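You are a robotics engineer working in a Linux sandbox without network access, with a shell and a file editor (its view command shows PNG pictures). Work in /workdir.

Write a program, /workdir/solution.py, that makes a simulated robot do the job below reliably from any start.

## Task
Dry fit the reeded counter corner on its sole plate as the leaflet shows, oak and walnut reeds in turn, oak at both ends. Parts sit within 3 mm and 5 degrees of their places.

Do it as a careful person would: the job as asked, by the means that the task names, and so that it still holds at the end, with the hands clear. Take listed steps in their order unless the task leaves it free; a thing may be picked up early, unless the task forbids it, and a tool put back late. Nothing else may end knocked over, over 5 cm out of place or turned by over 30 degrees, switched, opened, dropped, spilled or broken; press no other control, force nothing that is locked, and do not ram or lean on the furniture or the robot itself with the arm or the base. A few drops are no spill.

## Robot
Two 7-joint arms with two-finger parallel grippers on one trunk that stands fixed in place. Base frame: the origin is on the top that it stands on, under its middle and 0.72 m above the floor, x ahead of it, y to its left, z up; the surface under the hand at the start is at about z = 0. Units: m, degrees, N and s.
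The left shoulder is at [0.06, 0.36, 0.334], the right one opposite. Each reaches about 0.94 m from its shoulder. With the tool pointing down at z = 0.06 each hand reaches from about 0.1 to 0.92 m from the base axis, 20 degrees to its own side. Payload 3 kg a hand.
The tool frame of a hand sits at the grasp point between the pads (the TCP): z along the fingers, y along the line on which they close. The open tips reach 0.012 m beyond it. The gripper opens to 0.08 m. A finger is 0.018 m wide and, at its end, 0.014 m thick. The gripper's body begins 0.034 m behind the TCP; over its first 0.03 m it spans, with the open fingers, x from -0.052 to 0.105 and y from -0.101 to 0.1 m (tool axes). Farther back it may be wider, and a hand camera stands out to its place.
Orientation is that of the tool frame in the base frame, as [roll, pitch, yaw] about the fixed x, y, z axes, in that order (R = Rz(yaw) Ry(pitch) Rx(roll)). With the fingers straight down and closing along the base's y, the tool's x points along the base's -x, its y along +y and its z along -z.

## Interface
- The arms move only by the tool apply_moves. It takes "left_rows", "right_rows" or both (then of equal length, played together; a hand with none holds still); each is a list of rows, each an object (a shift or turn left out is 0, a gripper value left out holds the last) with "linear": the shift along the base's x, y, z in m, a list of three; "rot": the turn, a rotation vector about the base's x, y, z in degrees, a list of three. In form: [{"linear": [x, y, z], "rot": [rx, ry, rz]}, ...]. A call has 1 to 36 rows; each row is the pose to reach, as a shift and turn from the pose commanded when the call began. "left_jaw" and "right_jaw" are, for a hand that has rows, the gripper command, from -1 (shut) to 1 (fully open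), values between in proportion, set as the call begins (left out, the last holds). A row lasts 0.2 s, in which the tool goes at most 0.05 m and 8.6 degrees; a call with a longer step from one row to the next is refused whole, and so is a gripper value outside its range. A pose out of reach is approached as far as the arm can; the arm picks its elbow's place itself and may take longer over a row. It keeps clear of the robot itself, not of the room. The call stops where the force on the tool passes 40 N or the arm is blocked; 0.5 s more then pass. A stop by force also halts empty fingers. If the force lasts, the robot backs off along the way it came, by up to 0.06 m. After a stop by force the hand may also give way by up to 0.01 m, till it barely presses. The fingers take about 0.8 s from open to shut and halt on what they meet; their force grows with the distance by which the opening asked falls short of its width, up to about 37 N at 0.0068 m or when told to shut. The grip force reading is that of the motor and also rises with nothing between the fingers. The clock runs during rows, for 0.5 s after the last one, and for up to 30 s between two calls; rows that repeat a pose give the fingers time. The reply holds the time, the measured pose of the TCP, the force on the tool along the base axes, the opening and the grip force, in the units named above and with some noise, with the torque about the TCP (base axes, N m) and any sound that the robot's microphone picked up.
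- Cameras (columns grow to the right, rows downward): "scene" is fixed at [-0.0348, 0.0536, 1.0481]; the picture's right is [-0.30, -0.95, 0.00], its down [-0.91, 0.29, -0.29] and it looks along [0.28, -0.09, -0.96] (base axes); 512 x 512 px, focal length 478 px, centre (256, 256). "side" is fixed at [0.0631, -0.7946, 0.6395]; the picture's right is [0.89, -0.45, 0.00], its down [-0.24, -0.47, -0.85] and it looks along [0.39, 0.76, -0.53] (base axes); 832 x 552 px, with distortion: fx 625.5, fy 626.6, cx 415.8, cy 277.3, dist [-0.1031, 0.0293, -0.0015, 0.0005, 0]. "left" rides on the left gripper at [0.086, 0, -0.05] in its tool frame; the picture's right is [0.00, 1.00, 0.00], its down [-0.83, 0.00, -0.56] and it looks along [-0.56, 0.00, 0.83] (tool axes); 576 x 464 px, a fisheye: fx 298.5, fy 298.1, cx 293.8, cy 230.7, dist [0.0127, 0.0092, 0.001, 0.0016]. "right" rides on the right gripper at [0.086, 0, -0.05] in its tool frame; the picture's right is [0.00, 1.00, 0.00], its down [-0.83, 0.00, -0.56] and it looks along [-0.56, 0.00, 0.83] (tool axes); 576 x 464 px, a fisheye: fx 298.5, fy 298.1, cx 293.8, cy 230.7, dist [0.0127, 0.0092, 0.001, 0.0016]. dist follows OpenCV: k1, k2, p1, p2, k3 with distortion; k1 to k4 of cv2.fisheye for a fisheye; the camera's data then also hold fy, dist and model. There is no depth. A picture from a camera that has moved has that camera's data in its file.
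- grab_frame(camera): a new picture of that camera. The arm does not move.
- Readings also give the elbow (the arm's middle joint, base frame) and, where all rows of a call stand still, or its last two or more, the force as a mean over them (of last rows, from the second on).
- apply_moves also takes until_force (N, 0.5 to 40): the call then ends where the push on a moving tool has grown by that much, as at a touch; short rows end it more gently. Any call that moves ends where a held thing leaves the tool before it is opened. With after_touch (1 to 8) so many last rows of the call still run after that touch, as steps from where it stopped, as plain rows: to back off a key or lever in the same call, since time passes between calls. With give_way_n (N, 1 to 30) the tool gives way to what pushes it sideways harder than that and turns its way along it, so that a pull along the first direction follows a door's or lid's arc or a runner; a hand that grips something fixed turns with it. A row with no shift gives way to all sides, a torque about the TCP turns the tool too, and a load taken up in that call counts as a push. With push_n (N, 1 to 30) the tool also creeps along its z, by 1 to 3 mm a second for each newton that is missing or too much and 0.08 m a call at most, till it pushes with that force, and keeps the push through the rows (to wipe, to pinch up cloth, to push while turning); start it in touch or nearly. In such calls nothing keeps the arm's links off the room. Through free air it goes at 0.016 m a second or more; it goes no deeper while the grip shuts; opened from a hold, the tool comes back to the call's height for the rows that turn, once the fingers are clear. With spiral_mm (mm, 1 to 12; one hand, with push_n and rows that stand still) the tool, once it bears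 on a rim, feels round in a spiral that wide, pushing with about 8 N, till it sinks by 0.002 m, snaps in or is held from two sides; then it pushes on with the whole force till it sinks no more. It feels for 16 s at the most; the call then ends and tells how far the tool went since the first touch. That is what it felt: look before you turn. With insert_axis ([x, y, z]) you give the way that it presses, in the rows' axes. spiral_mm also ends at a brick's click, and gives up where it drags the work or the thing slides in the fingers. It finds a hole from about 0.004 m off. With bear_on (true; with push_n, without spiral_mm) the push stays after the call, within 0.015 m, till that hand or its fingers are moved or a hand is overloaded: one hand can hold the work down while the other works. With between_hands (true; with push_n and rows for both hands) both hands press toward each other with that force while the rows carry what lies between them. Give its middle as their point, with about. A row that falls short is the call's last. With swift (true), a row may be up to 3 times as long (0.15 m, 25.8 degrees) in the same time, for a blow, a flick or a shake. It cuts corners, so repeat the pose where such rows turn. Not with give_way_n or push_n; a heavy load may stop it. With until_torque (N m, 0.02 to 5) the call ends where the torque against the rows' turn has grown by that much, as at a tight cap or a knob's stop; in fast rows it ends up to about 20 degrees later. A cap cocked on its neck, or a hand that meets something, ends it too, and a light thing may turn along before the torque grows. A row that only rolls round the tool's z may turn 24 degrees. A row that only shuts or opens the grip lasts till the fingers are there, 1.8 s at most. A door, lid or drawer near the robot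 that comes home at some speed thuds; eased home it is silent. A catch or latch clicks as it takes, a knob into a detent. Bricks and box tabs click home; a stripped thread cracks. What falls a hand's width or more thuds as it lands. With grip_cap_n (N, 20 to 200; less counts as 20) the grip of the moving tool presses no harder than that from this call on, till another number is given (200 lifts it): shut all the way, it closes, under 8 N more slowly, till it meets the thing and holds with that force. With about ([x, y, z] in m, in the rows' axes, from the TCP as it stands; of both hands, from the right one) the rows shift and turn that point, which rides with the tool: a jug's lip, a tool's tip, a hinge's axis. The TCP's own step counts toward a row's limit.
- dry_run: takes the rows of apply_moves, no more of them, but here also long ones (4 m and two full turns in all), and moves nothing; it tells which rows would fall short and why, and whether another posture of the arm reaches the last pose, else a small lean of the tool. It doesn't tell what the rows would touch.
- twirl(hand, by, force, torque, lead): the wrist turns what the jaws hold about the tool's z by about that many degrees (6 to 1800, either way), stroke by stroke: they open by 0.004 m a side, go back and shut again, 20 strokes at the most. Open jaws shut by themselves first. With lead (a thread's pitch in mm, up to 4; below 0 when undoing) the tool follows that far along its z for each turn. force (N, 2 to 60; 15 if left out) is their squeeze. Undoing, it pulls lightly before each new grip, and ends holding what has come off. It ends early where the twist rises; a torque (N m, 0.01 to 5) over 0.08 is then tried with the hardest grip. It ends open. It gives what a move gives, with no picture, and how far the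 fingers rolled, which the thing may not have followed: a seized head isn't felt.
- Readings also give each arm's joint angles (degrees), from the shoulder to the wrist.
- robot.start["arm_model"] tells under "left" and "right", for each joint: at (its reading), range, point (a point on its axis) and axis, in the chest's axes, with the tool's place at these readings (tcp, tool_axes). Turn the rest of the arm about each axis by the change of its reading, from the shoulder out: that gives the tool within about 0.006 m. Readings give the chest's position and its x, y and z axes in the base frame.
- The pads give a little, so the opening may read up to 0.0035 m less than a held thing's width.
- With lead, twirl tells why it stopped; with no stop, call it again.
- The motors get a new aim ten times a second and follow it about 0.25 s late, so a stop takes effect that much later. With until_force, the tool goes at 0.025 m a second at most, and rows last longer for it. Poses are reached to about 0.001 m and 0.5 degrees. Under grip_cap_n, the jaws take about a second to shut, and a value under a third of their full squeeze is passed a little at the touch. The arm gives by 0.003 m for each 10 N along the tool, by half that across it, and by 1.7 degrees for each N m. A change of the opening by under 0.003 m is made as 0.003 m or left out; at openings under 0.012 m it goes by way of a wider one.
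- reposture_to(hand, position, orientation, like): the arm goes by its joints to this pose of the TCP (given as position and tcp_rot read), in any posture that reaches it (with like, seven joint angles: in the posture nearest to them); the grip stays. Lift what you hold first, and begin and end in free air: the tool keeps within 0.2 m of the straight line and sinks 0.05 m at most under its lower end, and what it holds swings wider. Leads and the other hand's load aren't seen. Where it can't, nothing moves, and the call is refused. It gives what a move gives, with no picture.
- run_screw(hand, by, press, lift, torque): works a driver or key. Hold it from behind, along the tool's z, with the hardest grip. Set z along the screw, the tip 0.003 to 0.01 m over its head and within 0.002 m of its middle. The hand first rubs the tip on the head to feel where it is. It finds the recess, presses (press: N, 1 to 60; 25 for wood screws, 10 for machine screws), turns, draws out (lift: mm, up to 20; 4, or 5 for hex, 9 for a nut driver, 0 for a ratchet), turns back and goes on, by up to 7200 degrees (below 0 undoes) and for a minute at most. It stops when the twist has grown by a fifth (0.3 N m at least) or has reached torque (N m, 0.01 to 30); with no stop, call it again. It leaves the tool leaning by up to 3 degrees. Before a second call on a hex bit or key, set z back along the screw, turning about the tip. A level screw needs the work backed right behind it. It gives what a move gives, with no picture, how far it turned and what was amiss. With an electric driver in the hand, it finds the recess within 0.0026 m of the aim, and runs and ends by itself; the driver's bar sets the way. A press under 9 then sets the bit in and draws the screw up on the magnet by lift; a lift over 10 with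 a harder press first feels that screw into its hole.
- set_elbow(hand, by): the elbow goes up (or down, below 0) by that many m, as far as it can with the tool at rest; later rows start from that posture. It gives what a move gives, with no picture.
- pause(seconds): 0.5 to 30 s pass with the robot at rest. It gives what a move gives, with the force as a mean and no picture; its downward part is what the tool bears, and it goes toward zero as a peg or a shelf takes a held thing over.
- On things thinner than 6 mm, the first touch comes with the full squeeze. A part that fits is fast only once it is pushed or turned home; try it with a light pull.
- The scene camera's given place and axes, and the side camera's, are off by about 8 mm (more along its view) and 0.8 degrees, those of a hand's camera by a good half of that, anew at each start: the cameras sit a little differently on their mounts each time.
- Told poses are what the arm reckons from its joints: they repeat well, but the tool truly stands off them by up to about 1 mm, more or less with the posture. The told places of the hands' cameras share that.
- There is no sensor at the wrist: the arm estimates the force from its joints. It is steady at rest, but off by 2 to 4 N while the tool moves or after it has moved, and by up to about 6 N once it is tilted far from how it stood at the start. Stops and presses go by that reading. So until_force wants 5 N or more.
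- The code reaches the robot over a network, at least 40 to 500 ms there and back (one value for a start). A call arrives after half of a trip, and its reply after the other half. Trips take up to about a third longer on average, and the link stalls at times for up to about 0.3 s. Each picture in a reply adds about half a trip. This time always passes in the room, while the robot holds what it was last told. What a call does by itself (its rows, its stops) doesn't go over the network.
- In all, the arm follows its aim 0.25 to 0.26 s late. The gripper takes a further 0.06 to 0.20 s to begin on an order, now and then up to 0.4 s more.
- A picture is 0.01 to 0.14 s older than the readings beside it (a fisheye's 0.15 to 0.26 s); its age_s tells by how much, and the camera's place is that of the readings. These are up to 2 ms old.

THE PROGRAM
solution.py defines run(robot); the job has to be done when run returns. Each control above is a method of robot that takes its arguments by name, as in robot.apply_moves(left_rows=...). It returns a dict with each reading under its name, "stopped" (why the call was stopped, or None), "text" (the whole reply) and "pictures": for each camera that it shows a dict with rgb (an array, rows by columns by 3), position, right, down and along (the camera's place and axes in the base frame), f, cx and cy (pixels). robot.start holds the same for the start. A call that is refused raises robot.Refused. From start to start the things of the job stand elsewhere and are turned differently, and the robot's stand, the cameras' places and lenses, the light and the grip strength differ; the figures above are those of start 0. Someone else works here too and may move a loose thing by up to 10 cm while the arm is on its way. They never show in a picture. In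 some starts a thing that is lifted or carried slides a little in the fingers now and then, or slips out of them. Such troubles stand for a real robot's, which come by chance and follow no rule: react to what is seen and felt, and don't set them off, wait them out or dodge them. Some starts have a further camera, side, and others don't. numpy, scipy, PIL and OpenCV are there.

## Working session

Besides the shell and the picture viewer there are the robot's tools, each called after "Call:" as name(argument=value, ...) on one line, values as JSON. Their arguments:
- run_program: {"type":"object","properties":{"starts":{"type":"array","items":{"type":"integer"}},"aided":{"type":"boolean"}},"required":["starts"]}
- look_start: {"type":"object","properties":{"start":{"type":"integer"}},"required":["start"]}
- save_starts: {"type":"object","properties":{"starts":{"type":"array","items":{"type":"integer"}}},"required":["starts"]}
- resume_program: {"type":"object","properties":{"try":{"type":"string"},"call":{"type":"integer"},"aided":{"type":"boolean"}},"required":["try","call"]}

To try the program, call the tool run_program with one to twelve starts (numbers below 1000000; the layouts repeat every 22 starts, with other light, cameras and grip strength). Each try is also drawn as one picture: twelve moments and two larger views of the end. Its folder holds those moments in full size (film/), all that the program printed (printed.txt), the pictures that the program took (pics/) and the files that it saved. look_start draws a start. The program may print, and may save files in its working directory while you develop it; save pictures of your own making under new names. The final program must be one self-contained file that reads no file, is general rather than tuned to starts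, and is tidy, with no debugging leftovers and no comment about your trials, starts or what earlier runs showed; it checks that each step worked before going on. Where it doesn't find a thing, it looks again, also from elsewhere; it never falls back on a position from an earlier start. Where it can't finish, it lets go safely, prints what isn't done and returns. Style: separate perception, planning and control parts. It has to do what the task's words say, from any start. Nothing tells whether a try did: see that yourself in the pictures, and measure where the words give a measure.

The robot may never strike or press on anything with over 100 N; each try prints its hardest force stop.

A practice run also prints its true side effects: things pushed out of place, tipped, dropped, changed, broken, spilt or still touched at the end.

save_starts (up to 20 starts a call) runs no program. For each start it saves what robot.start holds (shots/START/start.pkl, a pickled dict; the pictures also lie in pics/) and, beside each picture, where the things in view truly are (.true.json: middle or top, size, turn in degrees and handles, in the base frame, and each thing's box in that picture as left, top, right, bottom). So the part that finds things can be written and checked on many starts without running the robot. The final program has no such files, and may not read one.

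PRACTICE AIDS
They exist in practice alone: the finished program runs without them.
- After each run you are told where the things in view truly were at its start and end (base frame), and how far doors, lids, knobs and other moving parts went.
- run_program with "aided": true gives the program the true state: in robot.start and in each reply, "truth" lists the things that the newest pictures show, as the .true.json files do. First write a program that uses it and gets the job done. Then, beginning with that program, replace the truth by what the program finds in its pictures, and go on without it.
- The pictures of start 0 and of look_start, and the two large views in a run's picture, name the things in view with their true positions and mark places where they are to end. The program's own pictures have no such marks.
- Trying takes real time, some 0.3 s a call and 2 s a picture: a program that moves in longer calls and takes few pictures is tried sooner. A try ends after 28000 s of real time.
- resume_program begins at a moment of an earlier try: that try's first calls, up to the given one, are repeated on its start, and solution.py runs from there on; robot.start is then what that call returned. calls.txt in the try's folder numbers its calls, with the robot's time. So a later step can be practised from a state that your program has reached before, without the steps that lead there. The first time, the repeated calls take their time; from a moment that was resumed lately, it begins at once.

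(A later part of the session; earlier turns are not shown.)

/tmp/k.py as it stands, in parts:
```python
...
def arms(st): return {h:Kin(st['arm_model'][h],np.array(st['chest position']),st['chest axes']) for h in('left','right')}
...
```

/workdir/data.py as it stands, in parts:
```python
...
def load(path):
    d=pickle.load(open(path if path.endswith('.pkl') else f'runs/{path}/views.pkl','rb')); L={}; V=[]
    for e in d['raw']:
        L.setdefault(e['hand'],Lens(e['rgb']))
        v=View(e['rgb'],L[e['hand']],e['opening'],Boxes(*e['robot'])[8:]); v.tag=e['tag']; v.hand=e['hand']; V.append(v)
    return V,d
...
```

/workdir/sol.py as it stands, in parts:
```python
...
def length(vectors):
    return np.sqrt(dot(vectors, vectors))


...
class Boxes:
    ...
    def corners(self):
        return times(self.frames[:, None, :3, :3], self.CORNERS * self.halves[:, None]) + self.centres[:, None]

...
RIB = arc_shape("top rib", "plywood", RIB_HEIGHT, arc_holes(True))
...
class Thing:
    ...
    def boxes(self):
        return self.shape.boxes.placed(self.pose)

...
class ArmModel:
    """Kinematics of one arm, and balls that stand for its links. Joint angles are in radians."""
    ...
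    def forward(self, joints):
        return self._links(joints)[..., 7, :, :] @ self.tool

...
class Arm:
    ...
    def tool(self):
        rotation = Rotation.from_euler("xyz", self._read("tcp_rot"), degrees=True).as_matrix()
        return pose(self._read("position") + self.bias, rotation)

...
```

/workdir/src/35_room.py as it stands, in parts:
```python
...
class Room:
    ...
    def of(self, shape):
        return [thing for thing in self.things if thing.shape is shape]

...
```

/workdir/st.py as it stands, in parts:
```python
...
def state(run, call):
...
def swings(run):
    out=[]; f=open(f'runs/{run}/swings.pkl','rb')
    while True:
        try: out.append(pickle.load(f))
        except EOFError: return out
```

```bash
cd /workdir && cat hook_dev.py st.py && grep '^\[' runs/017_start2/log.txt | cut -c1-230 | head -90
```

```text
# ---- development hook ----
import pickle as _pk, time as _tm, os as _os, traceback as _tb, sys as _sys
np.set_printoptions(suppress=True, precision=2, linewidth=200)
_RESUME = None
_STOP = None
_PRELOAD = False
#CONFIG
_N = [0]; _RAW = []; _T0 = _tm.time(); _J = []
_LOG = open('log.txt', 'w')
def _log(*a):
    print('[%d %ds]' % (_N[0], _tm.time() - _T0), *a, file=_LOG, flush=True)
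def _mm(frame): 
    t = untwist(frame); return np.r_[t[:3] * 1e3, np.degrees(t[3:])]
def _dd(a, b, mid=None):
    t = difference(a, b)
    if mid is not None: t[:3] = carry(b @ inverse(a), mid) - mid
    return np.r_[t[:3] * 1e3, np.degrees(t[3:])]
_SH = {s.name: s for s in list(STOCK) + [PLATE]}
def _dump_things(ts): return [(t.shape.name, t.pose, SLOTS.index(t.slot) if t.slot else None) for t in ts]
def _load_things(ts): return [Thing(_SH[n], p, SLOTS[k] if k is not None else None) for n, p, k in ts]
class _Robot:
    def __init__(s, r):
        s.r = r; s.Refused = r.Refused; s.start = dict(r.start)
    def __getattr__(s, name):
        f = getattr(s.r, name)
        def g(**k):
            _N[0] += 1
            try: out = f(**k)
            except s.Refused as e:
                _log('REFUSED', name, str(e)[:200]); raise
            if name == 'apply_moves':
                h = 'left' if 'left_rows' in k else 'right'
                if out['stopped'] or 'until_force' in k or 'push_n' in k or 'short' in out['text']:
                    _log('   move', h, 'F', np.array(out[h + '_ft_force']), 'w %.1f' % (out[h + '_grip_width'] * 1e3), 'z %.1f' % (out[h + '_position'][2] * 1e3), 'stop:', out['stopped'], out['text'][:260] if 'short' in out['text'] else '')
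            elif out.get('stopped'): _log('   ', name, 'stop:', out['stopped'])
            if name == 'grab_frame': s.last = out['pictures'][k['camera']]; s.truth = out.get('truth')
            return out
        return g
def _wrap(owner, name, after):
    f = getattr(owner, name) if not isinstance(owner, dict) else owner[name]
    def g(*a, **k):
        t = _tm.time(); out = f(*a, **k); after(out, _tm.time() - t, *a, **k); return out
    if isinstance(owner, dict): owner[name] = g
    else: setattr(owner, name, g)
def _saw(view, dt, rig, arm):
    tag = _sys._getframe(2).f_code.co_name; view.no = len(_RAW); _RAW.append(1)
    _pk.dump(dict(tag=tag, call=_N[0], hand=arm.hand, rgb=rig.robot.last, opening=arm.opening, robot=(view.robot.frames, view.robot.halves), error=arm.lens.error, bench=arm.lens.bench_colour,
                  things=_dump_things(rig.room.things), load=_dump_things([arm.load] if arm.load else []), truth=rig.robot.truth), open('view%03d.pkl' % view.no, 'wb'))
_wrap(Rig, 'look', _saw)
_wrap(Planner, 'next_move', lambda m, dt, *a: _log('PLAN %.0fs' % dt, m and '%s %s %s -> %s cost %.1f/%.1f/%.1f lean %d open %d' % (m.hand, m.thing.shape.name, m.thing.middle * 1e3, 'drag' if not m.placing else 'slot%d' % SLOTS.index(m.placing.goal.slot) if m.placing.goal.slot else m.placing.goal.middle * 1e3, m.grip.cost, m.reach.cost, m.placing.cost if m.placing else 0, lean_of(m.grip.tool), m.grip.opening * 1e3)))
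_wrap(globals(), 'fit_load', lambda f, dt, v, l: _log('  load v%d' % v.no, _mm(f.pose @ inverse(l.pose)), 'sup %.2f n %d' % (f.support, f.count)))
_wrap(globals(), 'guide_offset', lambda o, dt, v, g, b: _log('  guide', None if o is None else _dd(g.pose, o @ g.pose, g.middle)))
_wrap(globals(), 'examine', lambda f, dt, vs, t, *a: _sys._getframe(2).f_code.co_name in ('_spot', '_check') and _log('  ', _sys._getframe(2).f_code.co_name, t.shape.name, 'v%d' % vs[-1].no, _dd(t.pose, f.pose, t.middle), 'sup %.2f n %d' % (f.support, f.count)))
_wrap(globals(), 'is_seated', lambda f, dt, v, p, b: _log('  seat v%d' % v.no, f))
_wrap(Arm, 'set_jaws', lambda f, dt, a, o: _sys._getframe(2).f_code.co_name == '_sink' and a.opening > .005 and _log('  SINK', a.opening))
_wrap(Scout, '_recount', lambda o, dt, s, *a: _log('RECOUNT %.0fs lacking' % dt, {k.name: s.room.lacking(k) for k in STOCK if s.room.lacking(k)}))
_sw = Arm.swing; _SWINGS = open('swings.pkl', 'wb')
def _sw2(arm, joints):
    e = dict(call=_N[0] + 1, hand=arm.hand, start=arm.joints, goal=joints, other=_J[0].rig.other(arm).joints, ok=False, load=bool(arm.load))
    try:
        e['ok'] = _sw(arm, joints); return e['ok']
    finally:
        if not e['ok']: _log('  SWING failed', np.degrees(joints).round(), np.degrees(arm.joints).round())
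        e['end'] = arm.joints; _pk.dump(e, _SWINGS); _SWINGS.flush()
Arm.swing = _sw2
_mi = Mishap.__init__
def _mi2(s, *a): _mi(s, *a); _log('MISHAP', *a)
Mishap.__init__ = _mi2
_st = Job._step
def _st2(job):
    a = job.rig.arms
    _pk.dump(dict(things=_dump_things(job.room.things), surveyed=job.room.surveyed, tours=job.scout.tours, hand=job.arm.hand, doubt=job.doubt, start={k: v for k, v in job.robot.start.items() if k != 'pictures'},
                  arms={h: (x.lens and {k: v for k, v in x.lens.__dict__.items() if k != 'coarse_rays'}, x.bias, _dump_things([x.load] if x.load else [])) for h, x in a.items()}, offsets={h: x.offset for h, x in a.items()}, readings={k: v for k, v in job.arm.readings.items() if k != 'pictures'}), open('state%d.pkl' % _N[0], 'wb'))
    if _STOP and _STOP(job): job.effort = 999; return
    return _st(job)
Job._step = _st2
def run(robot):
    robot = _Robot(robot)
    if _RESUME:
        d = _pk.load(open('/workdir/runs/%s/state%d.pkl' % _RESUME, 'rb')); _N[0] = _RESUME[1]
        robot.start = {**d['start'], **d['readings'], 'arm_model': d['start']['arm_model']}
    job = Job(robot); _J.append(job)
    if _PRELOAD:
        import glob
        for f in sorted(glob.glob('/workdir/pre/*.pkl')):
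            d = _pk.load(open(f, 'rb'))
            if np.allclose(d['key'], robot.start['pictures']['scene']['position']): _log('preloaded', f); break
        else: d = None
    if _RESUME or _PRELOAD and d:
        job.room.things[:] = _load_things(d['things']); job.room.surveyed = d['surveyed']; job.scout.tours = d['tours']; job.arm = job.rig.arms[d['hand']]; job.doubt = d.get('doubt')
        for h, (lens, bias, load) in d['arms'].items():
            x = job.rig.arms[h]; x.lens = Lens.__new__(Lens); x.lens.__dict__.update(lens); x.lens.coarse_rays = x.lens.rays(np.stack(np.meshgrid(*[np.arange(0, n, 2) for n in x.lens.size]), -1)); x.offset = d.get('offsets', {}).get(h, EYE); x.bias = bias; x.load = first(_load_things(load))
    if _RESUME:
        _g = Arm.glide; _c = [2]
        def _skip(s, *a, **k):
            if _c[0] > 0: _c[0] -= 1; return False
            return _g(s, *a, **k)
        Arm.glide = _skip
    try:
        job.work(); job.withdraw(); job.report()
    except Exception:
        _log(_tb.format_exc()); print(_tb.format_exc()[-600:])
    import resource; _log('END open', len(job.room.open_slots()), 'rss', resource.getrusage(0).ru_maxrss // 1024)
from data import *
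import sol
_SH = {s.name: s for s in list(STOCK) + [PLATE]}
def lt(ts): return [Thing(_SH[n], p, SLOTS[k] if k is not None else None) for n, p, k in ts]
def state(run, call):
    d=pickle.load(open(f'runs/{run}/state{call}.pkl','rb'))
    class R:
        start={**d['start'], **d['readings'], 'arm_model': d['start']['arm_model']}
        Refused=KeyError
        reposture_to=apply_moves=pause=None
    job=Job(R); job.room.things[:]=lt(d['things']); job.room.surveyed=d['surveyed']; job.arm=job.rig.arms[d['hand']]
    for h,(lens,bias,load) in d['arms'].items():
        x=job.rig.arms[h]; x.lens=Lens.__new__(Lens); x.lens.__dict__.update(lens or {}); x.bias=bias; x.load=first(lt(load))
    return job
_L={}
def view(run,no):
    e=pickle.load(open(f'runs/{run}/view{no:03d}.pkl','rb'))
    L=_L.setdefault((run,e['hand']),Lens(e['rgb'])); L.bench_colour=e['bench']
    last=sorted(glob.glob(f'runs/{run}/state*.pkl'),key=lambda f:int(f.split('state')[-1][:-4]))[-1]
    lens=pickle.load(open(last,'rb'))['arms'][e['hand']][0]
    L.error=lens['error'] if lens else e['error']
    v=View(e['rgb'],L,e['opening'],Boxes(*e['robot'])[8:]); v.tag=e['tag']; v.hand=e['hand']; v.things=lt(e['things']); v.load=first(lt(e['load'])); v.truth=e['truth']; v.call=e['call']; v.no=no; v.opening=e['opening']
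    return v
def swings(run):
    out=[]; f=open(f'runs/{run}/swings.pkl','rb')
    while True:
        try: out.append(pickle.load(f))
        except EOFError: return out
[69 467s] RECOUNT 252s lacking {}
[69 468s] PLAN 1s left cap [ 184.53 -142.51   11.  ] -> [ 195.8 -149.    11. ] cost 0.0/0.0/0.0 lean 0 open 78
[72 499s]    _spot cap v18 [ 0.69  2.73 -0.    0.   -0.    0.6 ] sup 0.91 n 198
[75 505s]    _spot cap v19 [-0.5  -1.16  0.   -0.    0.   -0.17] sup 0.96 n 385
[77 507s]    move left F [ 0.3  0.2 -1.6] w 80.0 z 14.1 stop: None 
[84 533s]   load v20 [-0.01  0.66  0.15  0.56  0.03 -0.34] sup 0.92 n 104
[85 539s]    move left F [0.6 0.8 0.9] w 58.1 z 14.5 stop: None 
[89 551s]    _check cap v21 [ 0.01 -0.79 -0.    0.    0.   -0.95] sup 0.91 n 199
[89 551s] PLAN 0s right stud [406.61  68.    51.  ] -> slot0 cost 0.0/0.0/0.0 lean 0 open 38
[94 563s]    _spot stud v22 [-0.27 -0.35 -0.    0.   -0.    1.94] sup 0.93 n 95
[97 569s]    _spot stud v23 [-0.12  0.22  0.   -0.   -0.   -0.34] sup 0.94 n 228
[99 573s]    move right F [0.5 0.6 1.5] w 38.2 z 79.4 stop: None 
[105 596s]   load v24 [ 0.38 -0.16 -0.72 -0.03  0.57 -0.22] sup 0.86 n 152
[105 596s]   guide [-0.32 -0.65 -0.11 -0.1  -0.01  0.05]
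[108 604s]    move right F [-0.6 -0.3  1. ] w 17.5 z 96.2 stop: None 
[109 606s]    move right F [-0.9 -2.2  6.2] w 17.5 z 87.4 stop: None 
[113 614s]   seat v25 True
[113 614s] PLAN 0s right stud [523.39 -22.98  51.  ] -> slot1 cost 0.0/0.0/0.0 lean 0 open 38
[116 624s]    _spot stud v26 [ 0.46 -1.46  0.   -0.    0.   -0.83] sup 0.96 n 95
[119 630s]    _spot stud v27 [-0.35  0.33 -0.    0.   -0.    0.05] sup 0.91 n 227
[121 634s]    move right F [ 0.6 -0.9  1.5] w 38.6 z 78.8 stop: None 
[127 655s]   load v28 [ 0.11 -0.23 -1.04 -0.2   0.41 -0.12] sup 0.89 n 153
[127 655s]   guide [-0.07 -0.29 -0.57 -0.02  0.02 -0.08]
[130 662s]    move right F [-0.2 -0.3  0.6] w 17.5 z 95.0 stop: None 
[131 664s]    move right F [-0.2 -1.1  5.8] w 17.5 z 87.1 stop: None 
[135 673s]   seat v29 True
[135 673s] PLAN 0s right stud [523.56  46.94  51.  ] -> slot2 cost 0.0/0.0/0.1 lean 0 open 38
[138 680s]    _spot stud v30 [ 0.05 -0.76 -0.   -0.    0.   -0.21] sup 0.92 n 95
[141 687s]    _spot stud v31 [ 0.04 -0.03  0.   -0.    0.   -0.05] sup 0.89 n 228
[143 692s]    move right F [-0.5  0.7  1.1] w 38.6 z 79.8 stop: None 
[149 715s]   load v32 [ 0.97 -0.14 -0.45 -0.3   0.73 -0.32] sup 0.90 n 152
[149 715s]   guide [-0.3  -0.87 -0.3   0.01  0.    0.  ]
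[152 722s]    move right F [0.4 0.3 0.4] w 17.5 z 95.7 stop: None 
[153 725s]    move right F [0.7 0.  1.5] w 17.5 z 88.1 stop: stopped in row 4 (right hand): the force on the tool changed by as much as was asked; the commanded pose now lies on the row's line, as far along as the tool got 
[157 732s]   seat v33 True
[157 733s] PLAN 0s left stud [ 300.69 -351.91   51.  ] -> slot3 cost 0.0/0.0/0.0 lean 0 open 38
[163 744s]    _spot stud v34 [-0.44  1.79  0.   -0.   -0.    0.02] sup 0.94 n 96
[166 750s]    _spot stud v35 [-0.22 -0.07 -0.   -0.   -0.    0.15] sup 0.91 n 230
[168 754s]    move left F [ 1.9 -0.4  0.1] w 37.8 z 80.5 stop: None 
[174 776s]   load v36 [-1.06  0.28  0.62  0.29  0.81 -0.18] sup 0.88 n 152
[174 776s]   guide [-0.04  0.86 -0.48  0.04  0.   -0.02]
[177 784s]    move left F [ 0.6 -0.6 -0.4] w 17.5 z 97.1 stop: None 
[178 786s]    move left F [0.  0.5 5.7] w 17.5 z 88.8 stop: None 
[182 794s]   seat v37 True
[182 795s] PLAN 0s right top rib [204.53 231.63   9.  ] -> slot4 cost 0.0/0.1/0.0 lean 0 open 78
[188 807s]    _spot top rib v38 [-0.29 -1.09  0.   -0.    0.   -0.04] sup 1.00 n 573
[191 812s]    _spot top rib v39 [-0.19 -0.01 -0.    0.    0.   -0.04] sup 0.94 n 1114
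[193 816s]    move right F [0.8 0.2 2.1] w 78.4 z 15.7 stop: None 
[196 829s]     reposture_to stop: stopped (right hand): the force on the tool passed its limit at 44 N (the readings are from after the stop); the commanded pose is now the measured one
[196 829s] MISHAP the right arm was held up on its way
[196 829s]   SWING failed [ 60.   2.   3. 145.  -0.  33. -27.] [ 54.   8.  15. 135.  -5.  33. -89.]
[197 836s]    move right F [1.4 0.9 3.9] w 0.0 z 56.8 stop: stopped in row 26 (right hand): the force on the tool changed by as much as was asked; the commanded pose now lies on the row's line, as far along as the tool got 
[197 836s] MISHAP the top rib slipped out of the right hand [0.25 0.15 0.05]
[210 878s] RECOUNT 10s lacking {'top rib': 1}
[251 1008s] RECOUNT 24s lacking {'top rib': 1}
[251 1008s] PLAN 0s None
[295 1137s] RECOUNT 12s lacking {'top rib': 1}
[295 1137s] PLAN 0s None
[338 1264s] RECOUNT 17s lacking {'top rib': 1}
[338 1264s] PLAN 0s None
[379 1391s] RECOUNT 21s lacking {'top rib': 1}
[380 1407s] END open 14 rss 279
```

View /workdir/runs/017_start2/film.png

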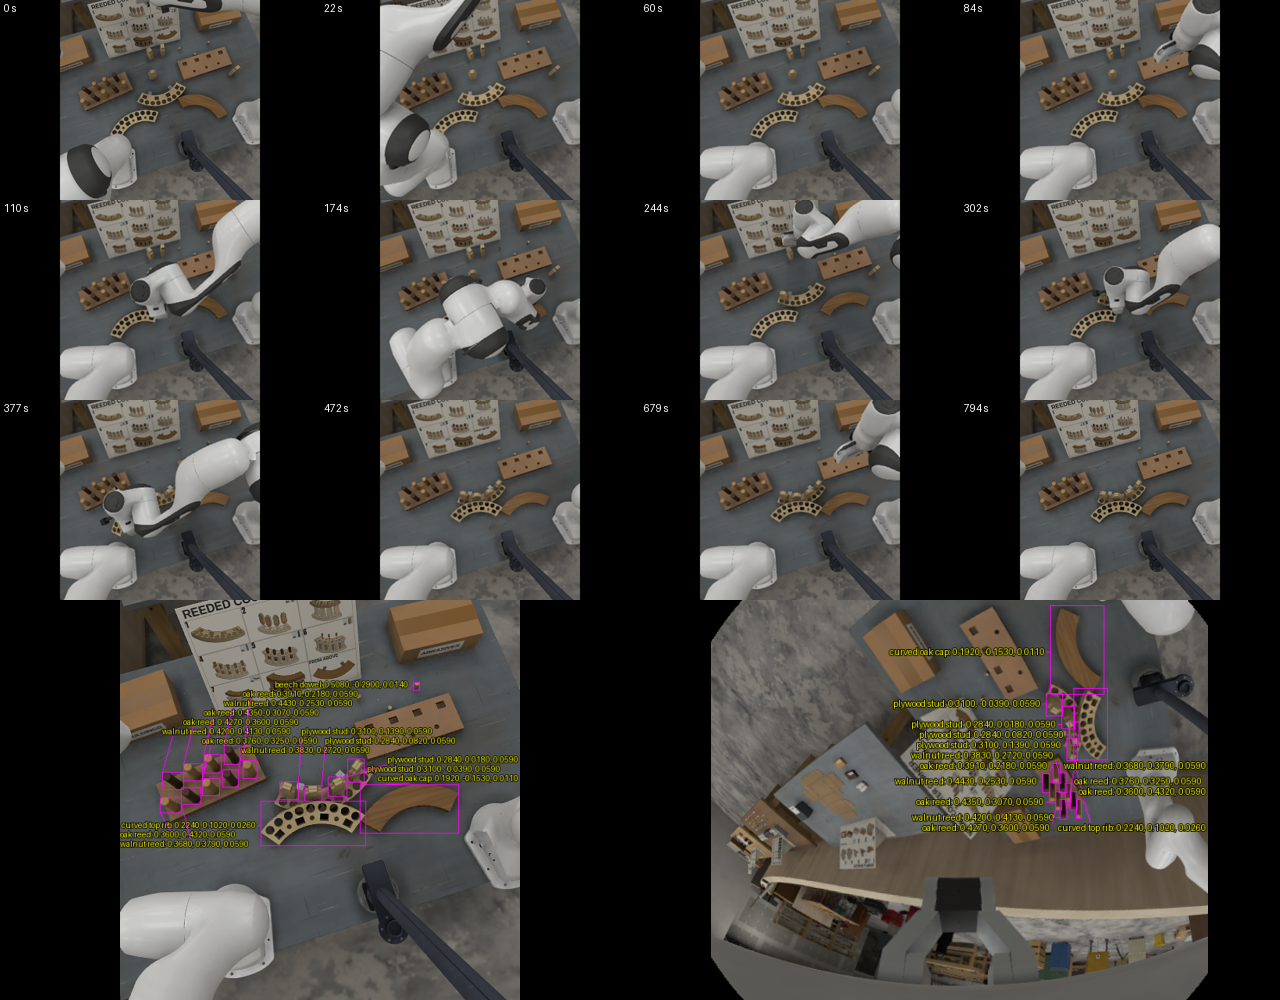

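```bash
cd /workdir && sed -n 190,200p runs/017_start2/calls.txt | cut -c1-400; ls runs/017_start2 | head -60 | tr '\n' ' '; cat > t20.py <<'E'
from st import *
np.set_printoptions(suppress=True, precision=1, linewidth=200)
job=state('017_start2',196)
a=job.arm
print(a.hand,a.load and a.load.shape.name,a.opening,a.tool[:3,3]*1e3,np.degrees(a.joints),a.force)
for e in swings('017_start2')[-200:]:
    if 183<=e['call']<=197:
        print(e['call'],e['hand'],np.degrees(e['start']),np.degrees(e['goal']),np.degrees(e['end']),e['ok'])
        m=job.rig.arms[e['hand']].model
        print(m.forward(np.array([e['start'],e['goal'],e['end']]))[:,:3,3]*1e3)
for t in job.room.things: print(t.shape.name,t.middle*1e3)
E
python3 t20.py
```

```text
190 368.3 s pause
191 368.5 s grab_frame
192 369.9 s apply_moves
193 372.1 s apply_moves
194 374.7 s apply_moves
195 377.0 s apply_moves
196 380.4 s reposture_to
197 386.7 s apply_moves
198 388.5 s apply_moves
199 391.8 s reposture_to
200 392.9 s pause
calls.txt film film.png log.txt pics printed.txt solution.py state113.pkl state135.pkl state157.pkl state182.pkl state196.pkl state197.pkl state2.pkl state210.pkl state251.pkl state295.pkl state338.pkl state379.pkl state69.pkl state89.pkl swings.pkl view000.pkl view001.pkl view002.pkl view003.pkl view004.pkl view005.pkl view006.pkl view007.pkl view008.pkl view009.pkl view010.pkl view011.pkl view012.pkl view013.pkl view014.pkl view015.pkl view016.pkl view017.pkl view018.pkl view019.pkl view020.pkl view021.pkl view022.pkl view023.pkl view024.pkl view025.pkl view026.pkl view027.pkl view028.pkl view029.pkl view030.pkl view031.pkl view032.pkl view033.pkl view034.pkl view035.pkl view036.pkl view037.pkl right top rib 0.0429 [249.3 130.5 177.4] [ 53.6   8.5  15.1 134.7  -5.   33.1 -88.8] [0.  0.7 0.4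]
183 left [ 59.2  -5.6  -2.7 155.3  -0.3  29.6 -21.3] [ 37.1 -24.8  -1.4 125.2  -0.1  69.8 -33.1] [ 36.5 -24.6  -0.8 125.    0.   69.9 -33.1] True
[[283.7  20.3 160.7]
 [431.2  93.6 478.7]
 [431.6  93.1 478.2]]
184 left [ 36.5 -24.6  -0.8 125.    0.   69.9 -33.1] [ 15. -44.   0.  95.   0. 110. -45.] [ 15.6 -43.8  -0.1  94.9  -0.1 109.9 -44.9] True
[[431.6  93.1 478.2]
 [288.6 298.7 757.2]
 [289.8 297.1 757.3]]
185 right [ 15.4 -44.   -0.2  95.   -0.1 110.  -44.7] [  33.1   -9.1   12.7  103.6   -7.7   77.6 -119.1] [  33.5   -9.    12.2  103.6   -7.8   77.7 -119.1] True
[[ 288.8 -299.1  757.3]
 [ 448.8   10.8  518.6]
 [ 449.4   10.2  517.6]]
186 right [  33.5   -9.    12.2  103.6   -7.8   77.7 -119.1] [  50.7   25.8   25.5  112.2  -15.3   45.3 -193.5] [  47.7   26.5   28.7  112.1  -17.4   45.7 -192.3] True
[[449.4  10.2 517.6]
 [220.5 234.  165.5]
 [221.2 233.4 165. ]]
196 right [  48.2   26.3   28.3  112.1  -17.5   45.8 -191.7] [ 60.4   1.9   2.6 144.6  -0.2  33.5 -26.9] [ 53.6   8.5  15.1 134.7  -5.   33.1 -88.8] False
[[220.7 233.5 165.9]
 [269.3  51.1 165.5]
 [250.  130.7 178.1]]
sole plate [285.5  51.   12. ]
leaflet [659.8  58.5 133.4]
carton [655.4 481.   35. ]
carton [ 655.9 -389.9   35. ]
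rack [403.5 330.6  13. ]
rack [ 398.5 -231.8   13. ]
oak reed [360.  433.2  58.5]
oak reed [375.6 326.5  58.5]
oak reed [391.  219.4  58.5]
oak reed [427.  361.7  58.5]
oak reed [435.  308.2  58.5]
walnut reed [442.6 254.5  58.5]
walnut reed [367.9 379.8  58.5]
walnut reed [419.2 414.7  58.5]
walnut reed [383.  273.2  58.5]
dowel [ 520.9 -121.    14. ]
dowel [ 508.9 -289.9   14. ]
dowel [ 463. -193.   14.]
cap [ 195.8 -149.8   11. ]
stud [310.4 140.3  59. ]
stud [310.3 -38.4  59. ]
stud [284.7  82.6  59. ]
stud [284.6  19.4  59. ]
```

```bash
cd /workdir && cp solution.py solution_dev_bak.py && cat sol.py > solution.py && cat >> solution.py <<'E'

def run(robot):
    import pickle
    np.set_printoptions(suppress=True, precision=1, linewidth=200)
    d=pickle.load(open('/workdir/runs/017_start2/state182.pkl','rb'))
    m=ArmModel(d['start'],'right')
    def shot(tag):
        robot.pause(seconds=0.5)
        r=robot.grab_frame(camera='right')
        cv2.imwrite(f'h_{tag}.png', r['pictures']['right']['rgb'][...,::-1])
        s=robot.grab_frame(camera='scene')
        cv2.imwrite(f's_{tag}.png', s['pictures']['scene']['rgb'][...,::-1])
        rib=[t for t in (r.get('truth') or [])+(s.get('truth') or []) if 'rib' in str(t.get('name',''))]
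        print(tag, np.array(r['right_position'])*1e3, r['right_grip_width'], r['right_ft_force'], str(rib[:1])[:260])
    shot('0')
    a=np.radians([48.2,26.3,28.3,112.1,-17.5,45.8,-191.7]); b=np.radians([60.4,1.9,2.6,144.6,-0.2,33.5,-26.9])
    for k,s in enumerate((0.3,0.5,0.7,1.0)):
        q=a+s*(b-a); tool=m.forward(q)
        r=robot.reposture_to(hand='right',position=tool[:3,3].tolist(),orientation=Rotation.from_matrix(tool[:3,:3]).as_euler('xyz',degrees=True).tolist(),like=np.degrees(q).tolist())
        print(r['stopped'])
        shot(str(k+1))
E
sed -n 196p runs/017_start2/calls.txt
```

```text
196 380.4 s reposture_to
```

Call:
resume_program(try="017_start2", call=195, aided=true)

```text
start 2: the program crashed; ended at 379 s after 3 calls; force stops 0; side effects: ck rib is still touched; picture: runs/018_start2/film.png
truly, at the start (base frame, m): curved top rib middle [0.201, 0.23, 0.009], turned 98.0 degrees; curved oak cap middle [0.181, -0.141, 0.011], turned 55.0 degrees; oak reed middle [0.36, 0.432, 0.059], turned -82.0 degrees; walnut reed middle [0.368, 0.379, 0.059], turned -82.0 degrees; oak reed middle [0.376, 0.325, 0.059], turned -82.0 degrees; walnut reed middle [0.42, 0.413, 0.059], turned -82.0 degrees; oak reed middle [0.427, 0.36, 0.059], turned -82.0 degrees; walnut reed middle [0.383, 0.272, 0.059], turned -82.0 degrees; oak reed middle [0.435, 0.307, 0.059], turned -82.0 degrees; walnut reed middle [0.443, 0.253, 0.059], turned -82.0 degrees; oak reed middle [0.391, 0.218, 0.059], turned -82.0 degrees; plywood stud middle [0.406, 0.067, 0.051], turned 91.0 degrees; plywood stud middle [0.523, -0.024, 0.051], turned 173.0 degrees; plywood stud middle [0.523, 0.046, 0.051], turned 18.0 degrees; plywood stud middle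 [0.3, -0.352, 0.051], turned 107.0 degrees; beech dowel middle [0.508, -0.29, 0.014], turned -171.0 degrees
truly, at the end (base frame, m): curved top rib middle [0.202, 0.228, 0.155], turned 99.0 degrees; curved oak cap middle [0.192, -0.153, 0.011], turned 89.0 degrees; oak reed middle [0.36, 0.432, 0.059], turned -82.0 degrees; walnut reed middle [0.368, 0.379, 0.059], turned -82.0 degrees; oak reed middle [0.376, 0.325, 0.059], turned -82.0 degrees; walnut reed middle [0.42, 0.413, 0.059], turned -82.0 degrees; oak reed middle [0.427, 0.36, 0.059], turned -82.0 degrees; walnut reed middle [0.383, 0.272, 0.059], turned -82.0 degrees; oak reed middle [0.435, 0.307, 0.059], turned -82.0 degrees; walnut reed middle [0.443, 0.253, 0.059], turned -82.0 degrees; oak reed middle [0.391, 0.218, 0.059], turned -82.0 degrees; plywood stud middle [0.31, 0.139, 0.059], turned -126.0 degrees; plywood stud middle [0.31, -0.039, 0.059], turned -54.0 degrees; plywood stud middle [0.285, 0.082, 0.059], turned -102.0 degrees; plywood stud middle [0.284, 0.018, 0.059], turned -78.0 degrees; beech dowel middle [0.508, -0.29, 0.014], turned -171.0 degrees
Traceback (most recent call last):
  File "solution.py", line 2410, in run
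    shot('0')
    ~~~~^^^^^
  File "solution.py", line 2409, in shot
    print(tag, np.array(r['right_position'])*1e3, r['right_grip_width'], r['right_ft_force'], str(rib[:1])[:260])
                        ~^^^^^^^^^^^^^^^^^^
KeyError: 'right_position'
```

```bash
cd /workdir && python3 - <<'E'
s=open('solution.py').read()
s=s.replace("        robot.pause(seconds=0.5)\n        r=robot.grab","        p=robot.pause(seconds=0.5)\n        r=robot.grab").replace("np.array(r['right_position'])*1e3, r['right_grip_width'], r['right_ft_force']","np.array(p['right_position'])*1e3, p['right_grip_width'], p['right_ft_force']")
open('solution.py','w').write(s)
E
```

```text
(no output)
```

Call:
resume_program(try="017_start2", call=195, aided=true)

```text
start 2: the program ran to its end; ended at 393 s after 19 calls; force stops 1, the hardest at 43 N; side effects: none; picture: runs/019_start2/film.png
truly, at the start (base frame, m): curved top rib middle [0.201, 0.23, 0.009], turned 98.0 degrees; curved oak cap middle [0.181, -0.141, 0.011], turned 55.0 degrees; oak reed middle [0.36, 0.432, 0.059], turned -82.0 degrees; walnut reed middle [0.368, 0.379, 0.059], turned -82.0 degrees; oak reed middle [0.376, 0.325, 0.059], turned -82.0 degrees; walnut reed middle [0.42, 0.413, 0.059], turned -82.0 degrees; oak reed middle [0.427, 0.36, 0.059], turned -82.0 degrees; walnut reed middle [0.383, 0.272, 0.059], turned -82.0 degrees; oak reed middle [0.435, 0.307, 0.059], turned -82.0 degrees; walnut reed middle [0.443, 0.253, 0.059], turned -82.0 degrees; oak reed middle [0.391, 0.218, 0.059], turned -82.0 degrees; plywood stud middle [0.406, 0.067, 0.051], turned 91.0 degrees; plywood stud middle [0.523, -0.024, 0.051], turned 173.0 degrees; plywood stud middle [0.523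, 0.046, 0.051], turned 18.0 degrees; plywood stud middle [0.3, -0.352, 0.051], turned 107.0 degrees; beech dowel middle [0.508, -0.29, 0.014], turned -171.0 degrees
truly, at the end (base frame, m): curved top rib middle [0.161, 0.225, 0.009], turned 68.0 degrees; curved oak cap middle [0.192, -0.153, 0.011], turned 89.0 degrees; oak reed middle [0.36, 0.432, 0.059], turned -82.0 degrees; walnut reed middle [0.368, 0.379, 0.059], turned -82.0 degrees; oak reed middle [0.376, 0.325, 0.059], turned -82.0 degrees; walnut reed middle [0.42, 0.413, 0.059], turned -82.0 degrees; oak reed middle [0.427, 0.36, 0.059], turned -82.0 degrees; walnut reed middle [0.383, 0.272, 0.059], turned -82.0 degrees; oak reed middle [0.435, 0.307, 0.059], turned -82.0 degrees; walnut reed middle [0.443, 0.253, 0.059], turned -82.0 degrees; oak reed middle [0.391, 0.218, 0.059], turned -82.0 degrees; plywood stud middle [0.31, 0.139, 0.059], turned -126.0 degrees; plywood stud middle [0.31, -0.039, 0.059], turned -54.0 degrees; plywood stud middle [0.285, 0.082, 0.059], turned -102.0 degrees; plywood stud middle [0.284, 0.018, 0.059], turned -78.0 degrees; beech dowel middle [0.508, -0.29, 0.014], turned -171.0 degrees
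0 [221.  233.5 165.8] 0.0585 [0.3, 0.1, -1.6] [{'name': 'curved top rib', 'centre': [0.202, 0.228, 0.155], 'size': [0.273, 0.098, 0.018], 'yaw': 99.0, 'tilt': 36, 'foot_top_z': [0.065, 0.245]}]
None
1 [236.9 180.8 160.9] 0.0585 [0.5, -0.6, -0.8] [{'name': 'curved top rib', 'centre': [0.222, 0.193, 0.149], 'size': [0.273, 0.098, 0.018], 'yaw': 43.0, 'tilt': 37, 'foot_top_z': [0.058, 0.241]}]
None
2 [247.4 146.9 163.6] 0.0581 [-2.2, 6.7, 3.6] [{'name': 'curved top rib', 'centre': [0.243, 0.166, 0.152], 'size': [0.273, 0.098, 0.018], 'yaw': 8.0, 'tilt': 35, 'foot_top_z': [0.066, 0.239]}]
stopped (right hand): the force on the tool passed its limit at 43 N (the readings are from after the stop); the commanded pose is now the measured one
3 [249.7 132.4 177.3] 0.0 [-1.0, -0.2, -0.7] [{'name': 'curved top rib', 'centre': [0.161, 0.225, 0.009], 'size': [0.273, 0.098, 0.018], 'yaw': 68.0, 'tilt': 0, 'foot_top_z': [0.0, 0.018]}]
None
4 [269.3  50.6 165.3] 0.0 [-0.3, 0.2, 1.2] [{'name': 'curved top rib', 'centre': [0.161, 0.225, 0.009], 'size': [0.273, 0.098, 0.018], 'yaw': 68.0, 'tilt': 0, 'foot_top_z': [0.0, 0.018]}]
```

```bash
cd /workdir && python3 - <<'E'
import cv2, numpy as np
r='runs/019_start2/'
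ims=[cv2.resize(cv2.imread(r+f),(576,464)) for f in ('h_0.png','s_0.png','h_2.png','s_2.png')]
cv2.imwrite('v/a.png',np.vstack([np.hstack(ims[:2]),np.hstack(ims[2:])]))
E
```

```text
(no output)
```

View /workdir/v/a.png

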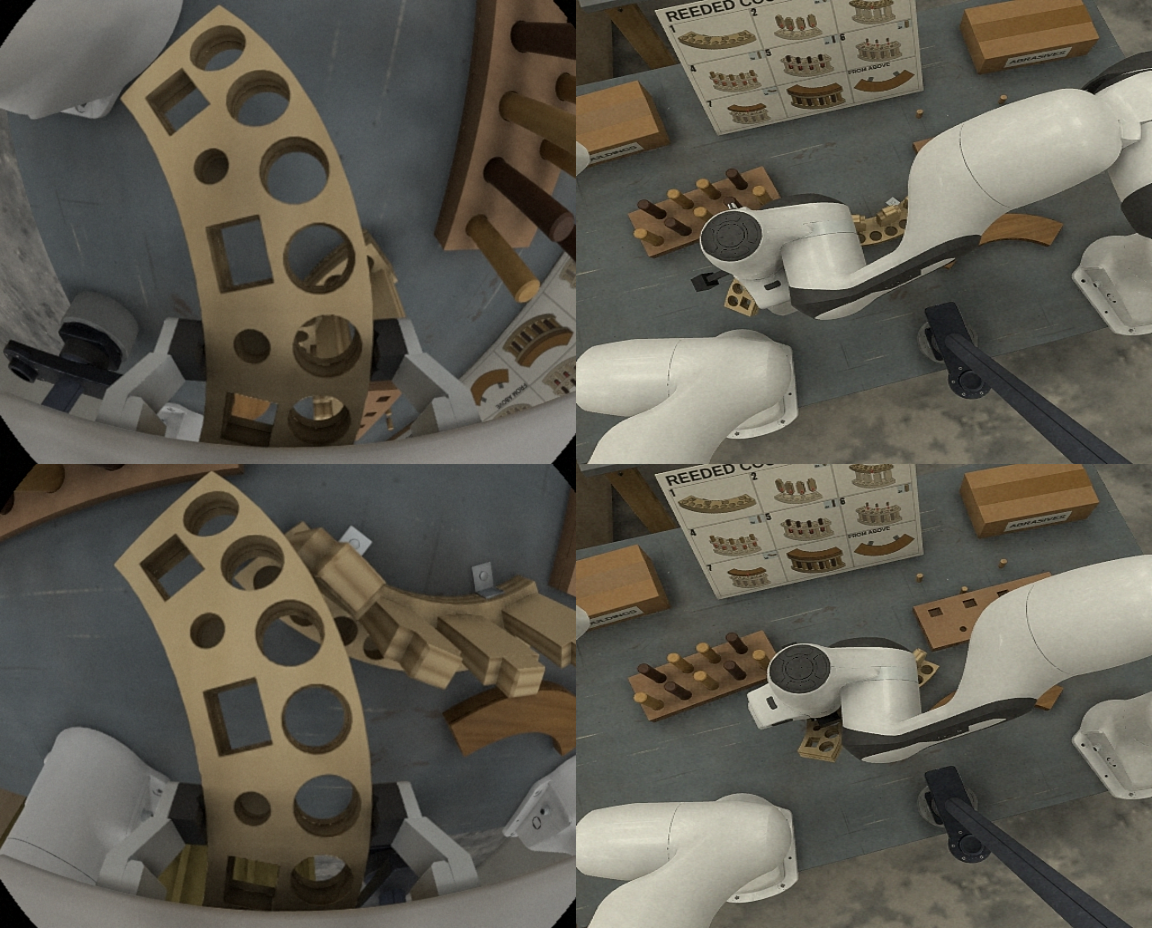

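```bash
cd /workdir && cat src/35_room.py && grep -n "BASE\|POST" src/*.py | head -20; python3 - <<'E'
from st import *
ims=[]
for n in (38,39):
    e=pickle.load(open(f'runs/017_start2/view{n:03d}.pkl','rb')); ims.append(e['rgb']['rgb'][...,::-1])
cv2.imwrite('v/a.png',np.hstack(ims))
job=state('017_start2',182)
rib=job.room.of(RIB)[0]
c=rib.boxes.corners().reshape(-1,3)
d=length(c[:,:2]-[0.06,0.36]); print(d.min(), c[d.argmin()])
E
```

```text
# =============================================================================
# Planning: the room
# =============================================================================

UNSEEN = Boxes.spanning((-150, 1000, -900, 900, 0, 130), (450, 1000, -900, 900, 0, 310))
SIDES = Boxes.spanning((-500, 1500, 880, 1000, 0, 1500), (-500, 1500, -1000, -880, 0, 1500))
BERTHS = {LEAFLET: 6 * MM, CARTON: 3 * MM}


class Room:
    """What stands where, as far as it is known. A thing in a hand is not part of it."""

    def __init__(self, things=(), surveyed=False):
        self.things = list(things)
        self.surveyed = surveyed

    def of(self, shape):
        return [thing for thing in self.things if thing.shape is shape]

    @property
    def plate(self):
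        return self.of(PLATE)[0]

    def loose(self):
        return [thing for thing in self.things if thing.shape in LOOSE and not thing.slot]

    def others(self, *things):
        return [thing for thing in self.things if thing not in things]

    def without(self, *things):
        return Room(self.others(*things), self.surveyed)

    def lacking(self, shape):
        return STOCK[shape] - len(self.of(shape))

    def missing(self):
        """How many of the parts are nowhere known to be."""
        return sum(self.lacking(shape) for shape in LOOSE)

    def bench(self, border=0.0):
        """The bench top as (x0, x1, y0, y1); the sole plate is fixed half way along it."""
        middle = self.plate.middle[1]
        return (-0.1 + border, 0.75 - border, middle - 0.62 + border, middle + 0.62 - border)

    def open_slots(self):
        filled = [thing.slot for thing in self.things]
        return [slot for slot in SLOTS if slot not in filled]

    def next_slots(self):
        """The open slots of the leaflet's present step."""
        slots = self.open_slots()
        return [slot for slot in slots if slot.shape is slots[0].shape]

    def seated(self, slot):
        return Thing(slot.shape, self.plate.pose @ slot.place, slot)

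    def admit(self, thing):
        """Add a thing that has been found; if it sits in an open slot, it counts as fitted."""
        seats = [self.seated(slot) for slot in self.open_slots() if slot.shape is thing.shape]
        self.things.append(first(seat for seat in seats if mismatch(thing, seat) < 2.5 * MM) or thing)

    def when_due(self, shape):
        """The room as it will be when the last part of a shape is to be fetched."""
        slots = self.open_slots()
        before = slots[:max(k for k, slot in enumerate(slots) if slot.shape is shape)]
        used = [thing for thing in self.loose() if thing.shape in {slot.shape for slot in before} - {shape}]
        return Room(self.others(*used) + [self.seated(slot) for slot in before], self.surveyed)

    def obstacles(self):
        """Boxes about everything, with more room about what is known less well."""
        sets = [CAMERA_POST] + [thing.boxes.grown(BERTHS.get(thing.shape, 0.0)) for thing in self.things]
        if self.of(PLATE):
            sets += [BRACKETS.placed(self.plate.pose), SIDES.placed(shift(y=self.plate.middle[1]))]
        if not self.surveyed:
            sets.append(UNSEEN[:1])
        if not self.of(LEAFLET):
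            sets.append(UNSEEN[1:].placed(shift(x=0.04 * self.surveyed)))
        return Boxes.joined(sets)


src/10_models.py:269:CAMERA_POST = Boxes.spanning((-60, 58, -56, 56, 0, 110), (-110, 10, -35, 35, 0, 300), (-150, -20, -45, 45, 0, 1000),
src/35_room.py:71:        sets = [CAMERA_POST] + [thing.boxes.grown(BERTHS.get(thing.shape, 0.0)) for thing in self.things]
src/40_motion.py:6:EASY_POSTURE = 0.7
src/40_motion.py:24:    postures = postures[order[costs[order] < limit + EASY_POSTURE]]
src/40_motion.py:95:        return Reach(track[-1], max(0.0, cost - EASY_POSTURE))
src/60_control.py:124:        view = View(picture, self.lens, self.opening, self.links(5) + other.links() + CAMERA_POST)
0.08590398597924105 [ 0.137  0.321 -0.   ]
```

View /workdir/v/a.png

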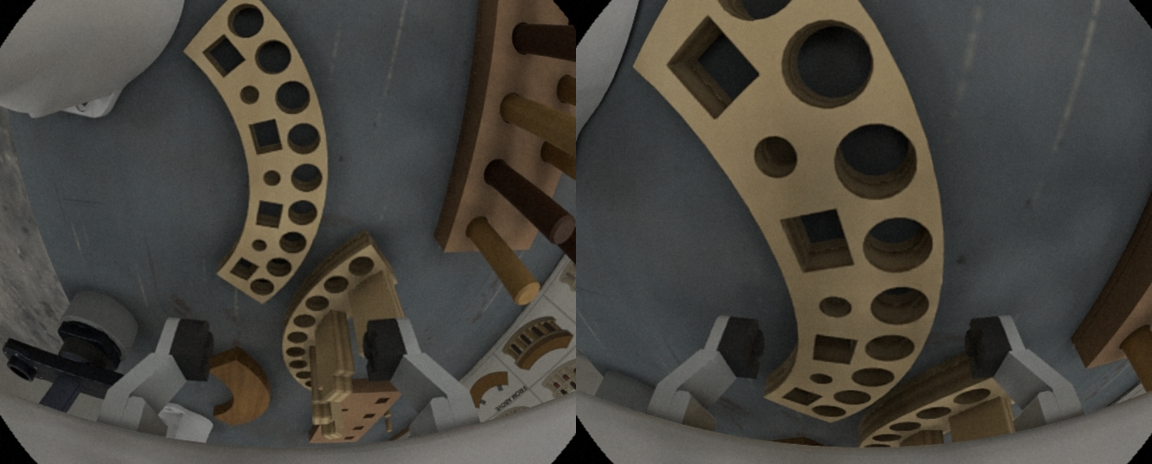

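```bash
cd /workdir && cat sol.py > solution.py && cat >> solution.py <<'E'

def run(robot):
    np.set_printoptions(suppress=True, precision=1, linewidth=200)
    def tell(tag,p):
        s=robot.grab_frame(camera='right')
        rib=[t for t in (s.get('truth') or []) if 'rib' in str(t.get('name',''))]
        print(tag, np.array(p['right_position'])*1e3, p['right_grip_width'], p['right_ft_force'], p['stopped'], [{k:t.get(k) for k in ('centre','yaw','tilt','foot_top_z')} for t in rib[:1]])
    def mv(dz,n=4,**k):
        return robot.apply_moves(right_rows=[{'linear':[0,0,dz*(i+1)/n]} for i in range(n)]+[{'linear':[0,0,dz]}],**k)
    p=mv(-0.06,12,until_force=12); tell('down',p)
    p=mv(-0.04,8,until_force=12); tell('down',p)
    p=mv(0.0157-p['right_position'][2],10,until_force=12); tell('down',p)
    p=mv(0,5,right_jaw=1.0); tell('open',p)
    p=mv(0.0157-p['right_position'][2],5,until_force=12)
    p=mv(0,5,right_jaw=-1.0); tell('shut',p)
    for k in range(6):
        p=mv(0.025,2); tell('up',p)
E
```

```text
(no output)
```

Call:
resume_program(try="017_start2", call=195, aided=true)

```text
start 2: the program ran to its end; ended at 403 s after 23 calls; force stops 0; side effects: ck rib is still touched; picture: runs/020_start2/film.png
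truly, at the start (base frame, m): curved top rib middle [0.201, 0.23, 0.009], turned 98.0 degrees; curved oak cap middle [0.181, -0.141, 0.011], turned 55.0 degrees; oak reed middle [0.36, 0.432, 0.059], turned -82.0 degrees; walnut reed middle [0.368, 0.379, 0.059], turned -82.0 degrees; oak reed middle [0.376, 0.325, 0.059], turned -82.0 degrees; walnut reed middle [0.42, 0.413, 0.059], turned -82.0 degrees; oak reed middle [0.427, 0.36, 0.059], turned -82.0 degrees; walnut reed middle [0.383, 0.272, 0.059], turned -82.0 degrees; oak reed middle [0.435, 0.307, 0.059], turned -82.0 degrees; walnut reed middle [0.443, 0.253, 0.059], turned -82.0 degrees; oak reed middle [0.391, 0.218, 0.059], turned -82.0 degrees; plywood stud middle [0.406, 0.067, 0.051], turned 91.0 degrees; plywood stud middle [0.523, -0.024, 0.051], turned 173.0 degrees; plywood stud middle [0.523, 0.046, 0.051], turned 18.0 degrees; plywood stud middle [0.3, -0.352, 0.051], turned 107.0 degrees; beech dowel middle [0.508, -0.29, 0.014], turned -171.0 degrees
truly, at the end (base frame, m): curved top rib middle [0.202, 0.229, 0.154], turned 99.0 degrees; curved oak cap middle [0.192, -0.153, 0.011], turned 89.0 degrees; oak reed middle [0.36, 0.432, 0.059], turned -82.0 degrees; walnut reed middle [0.368, 0.379, 0.059], turned -82.0 degrees; oak reed middle [0.376, 0.325, 0.059], turned -82.0 degrees; walnut reed middle [0.42, 0.413, 0.059], turned -82.0 degrees; oak reed middle [0.427, 0.36, 0.059], turned -82.0 degrees; walnut reed middle [0.383, 0.272, 0.059], turned -82.0 degrees; oak reed middle [0.435, 0.307, 0.059], turned -82.0 degrees; walnut reed middle [0.443, 0.253, 0.059], turned -82.0 degrees; oak reed middle [0.391, 0.218, 0.059], turned -82.0 degrees; plywood stud middle [0.31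, 0.139, 0.059], turned -126.0 degrees; plywood stud middle [0.31, -0.039, 0.059], turned -54.0 degrees; plywood stud middle [0.285, 0.082, 0.059], turned -102.0 degrees; plywood stud middle [0.284, 0.018, 0.059], turned -78.0 degrees; beech dowel middle [0.508, -0.29, 0.014], turned -171.0 degrees
down [220.8 233.4 106. ] 0.0585 [0.1, -0.2, 0.2] None [{'centre': [0.202, 0.228, 0.095], 'yaw': 99.0, 'tilt': 36, 'foot_top_z': [0.005, 0.185]}]
down [222.6 231.9  88.4] 0.0581 [2.6, -1.9, -0.7] stopped in row 6 (right hand): the force on the tool changed by as much as was asked; the commanded pose now lies on the row's line, as far along as the tool got [{'centre': [0.204, 0.227, 0.078], 'yaw': 99.0, 'tilt': 31, 'foot_top_z': [-0.002, 0.158]}]
down [220.8 232.7  18.2] 0.0577 [0.2, 1.0, 1.5] stopped in row 11 (right hand): the force on the tool changed by as much as was asked; the commanded pose now lies on the row's line, as far along as the tool got [{'centre': [0.201, 0.23, 0.009], 'yaw': 99.0, 'tilt': 0, 'foot_top_z': [0.0, 0.018]}]
open [220.9 232.7  18.1] 0.08 [0.4, 0.7, 1.0] None [{'centre': [0.201, 0.23, 0.009], 'yaw': 99.0, 'tilt': 0, 'foot_top_z': [0.0, 0.018]}]
shut [220.9 232.5  15.9] 0.0581 [0.8, 0.9, 1.1] None [{'centre': [0.201, 0.23, 0.009], 'yaw': 99.0, 'tilt': 0, 'foot_top_z': [0.0, 0.018]}]
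up [220.9 232.5  39.4] 0.0581 [0.7, -2.2, -4.6] None [{'centre': [0.201, 0.23, 0.032], 'yaw': 99.0, 'tilt': 4, 'foot_top_z': [0.014, 0.051]}]
up [221.1 232.7  64.7] 0.0581 [1.3, 0.6, -5.4] None [{'centre': [0.202, 0.23, 0.057], 'yaw': 99.0, 'tilt': 20, 'foot_top_z': [0.002, 0.112]}]
up [220.6 233.7  88.8] 0.0585 [0.2, 2.2, -8.4] None [{'centre': [0.202, 0.23, 0.078], 'yaw': 98.0, 'tilt': 31, 'foot_top_z': [-0.003, 0.159]}]
up [221.  232.8 116.2] 0.0585 [2.5, -1.6, -0.9] None [{'centre': [0.202, 0.229, 0.105], 'yaw': 99.0, 'tilt': 36, 'foot_top_z': [0.014, 0.195]}]
up [220.4 232.8 140.2] 0.0585 [1.6, -1.0, -0.8] None [{'centre': [0.202, 0.228, 0.129], 'yaw': 99.0, 'tilt': 37, 'foot_top_z': [0.037, 0.22]}]
up [220.8 233.2 166. ] 0.0585 [0.1, 0.7, -0.5] None [{'centre': [0.202, 0.229, 0.154], 'yaw': 99.0, 'tilt': 37, 'foot_top_z': [0.062, 0.246]}]
```

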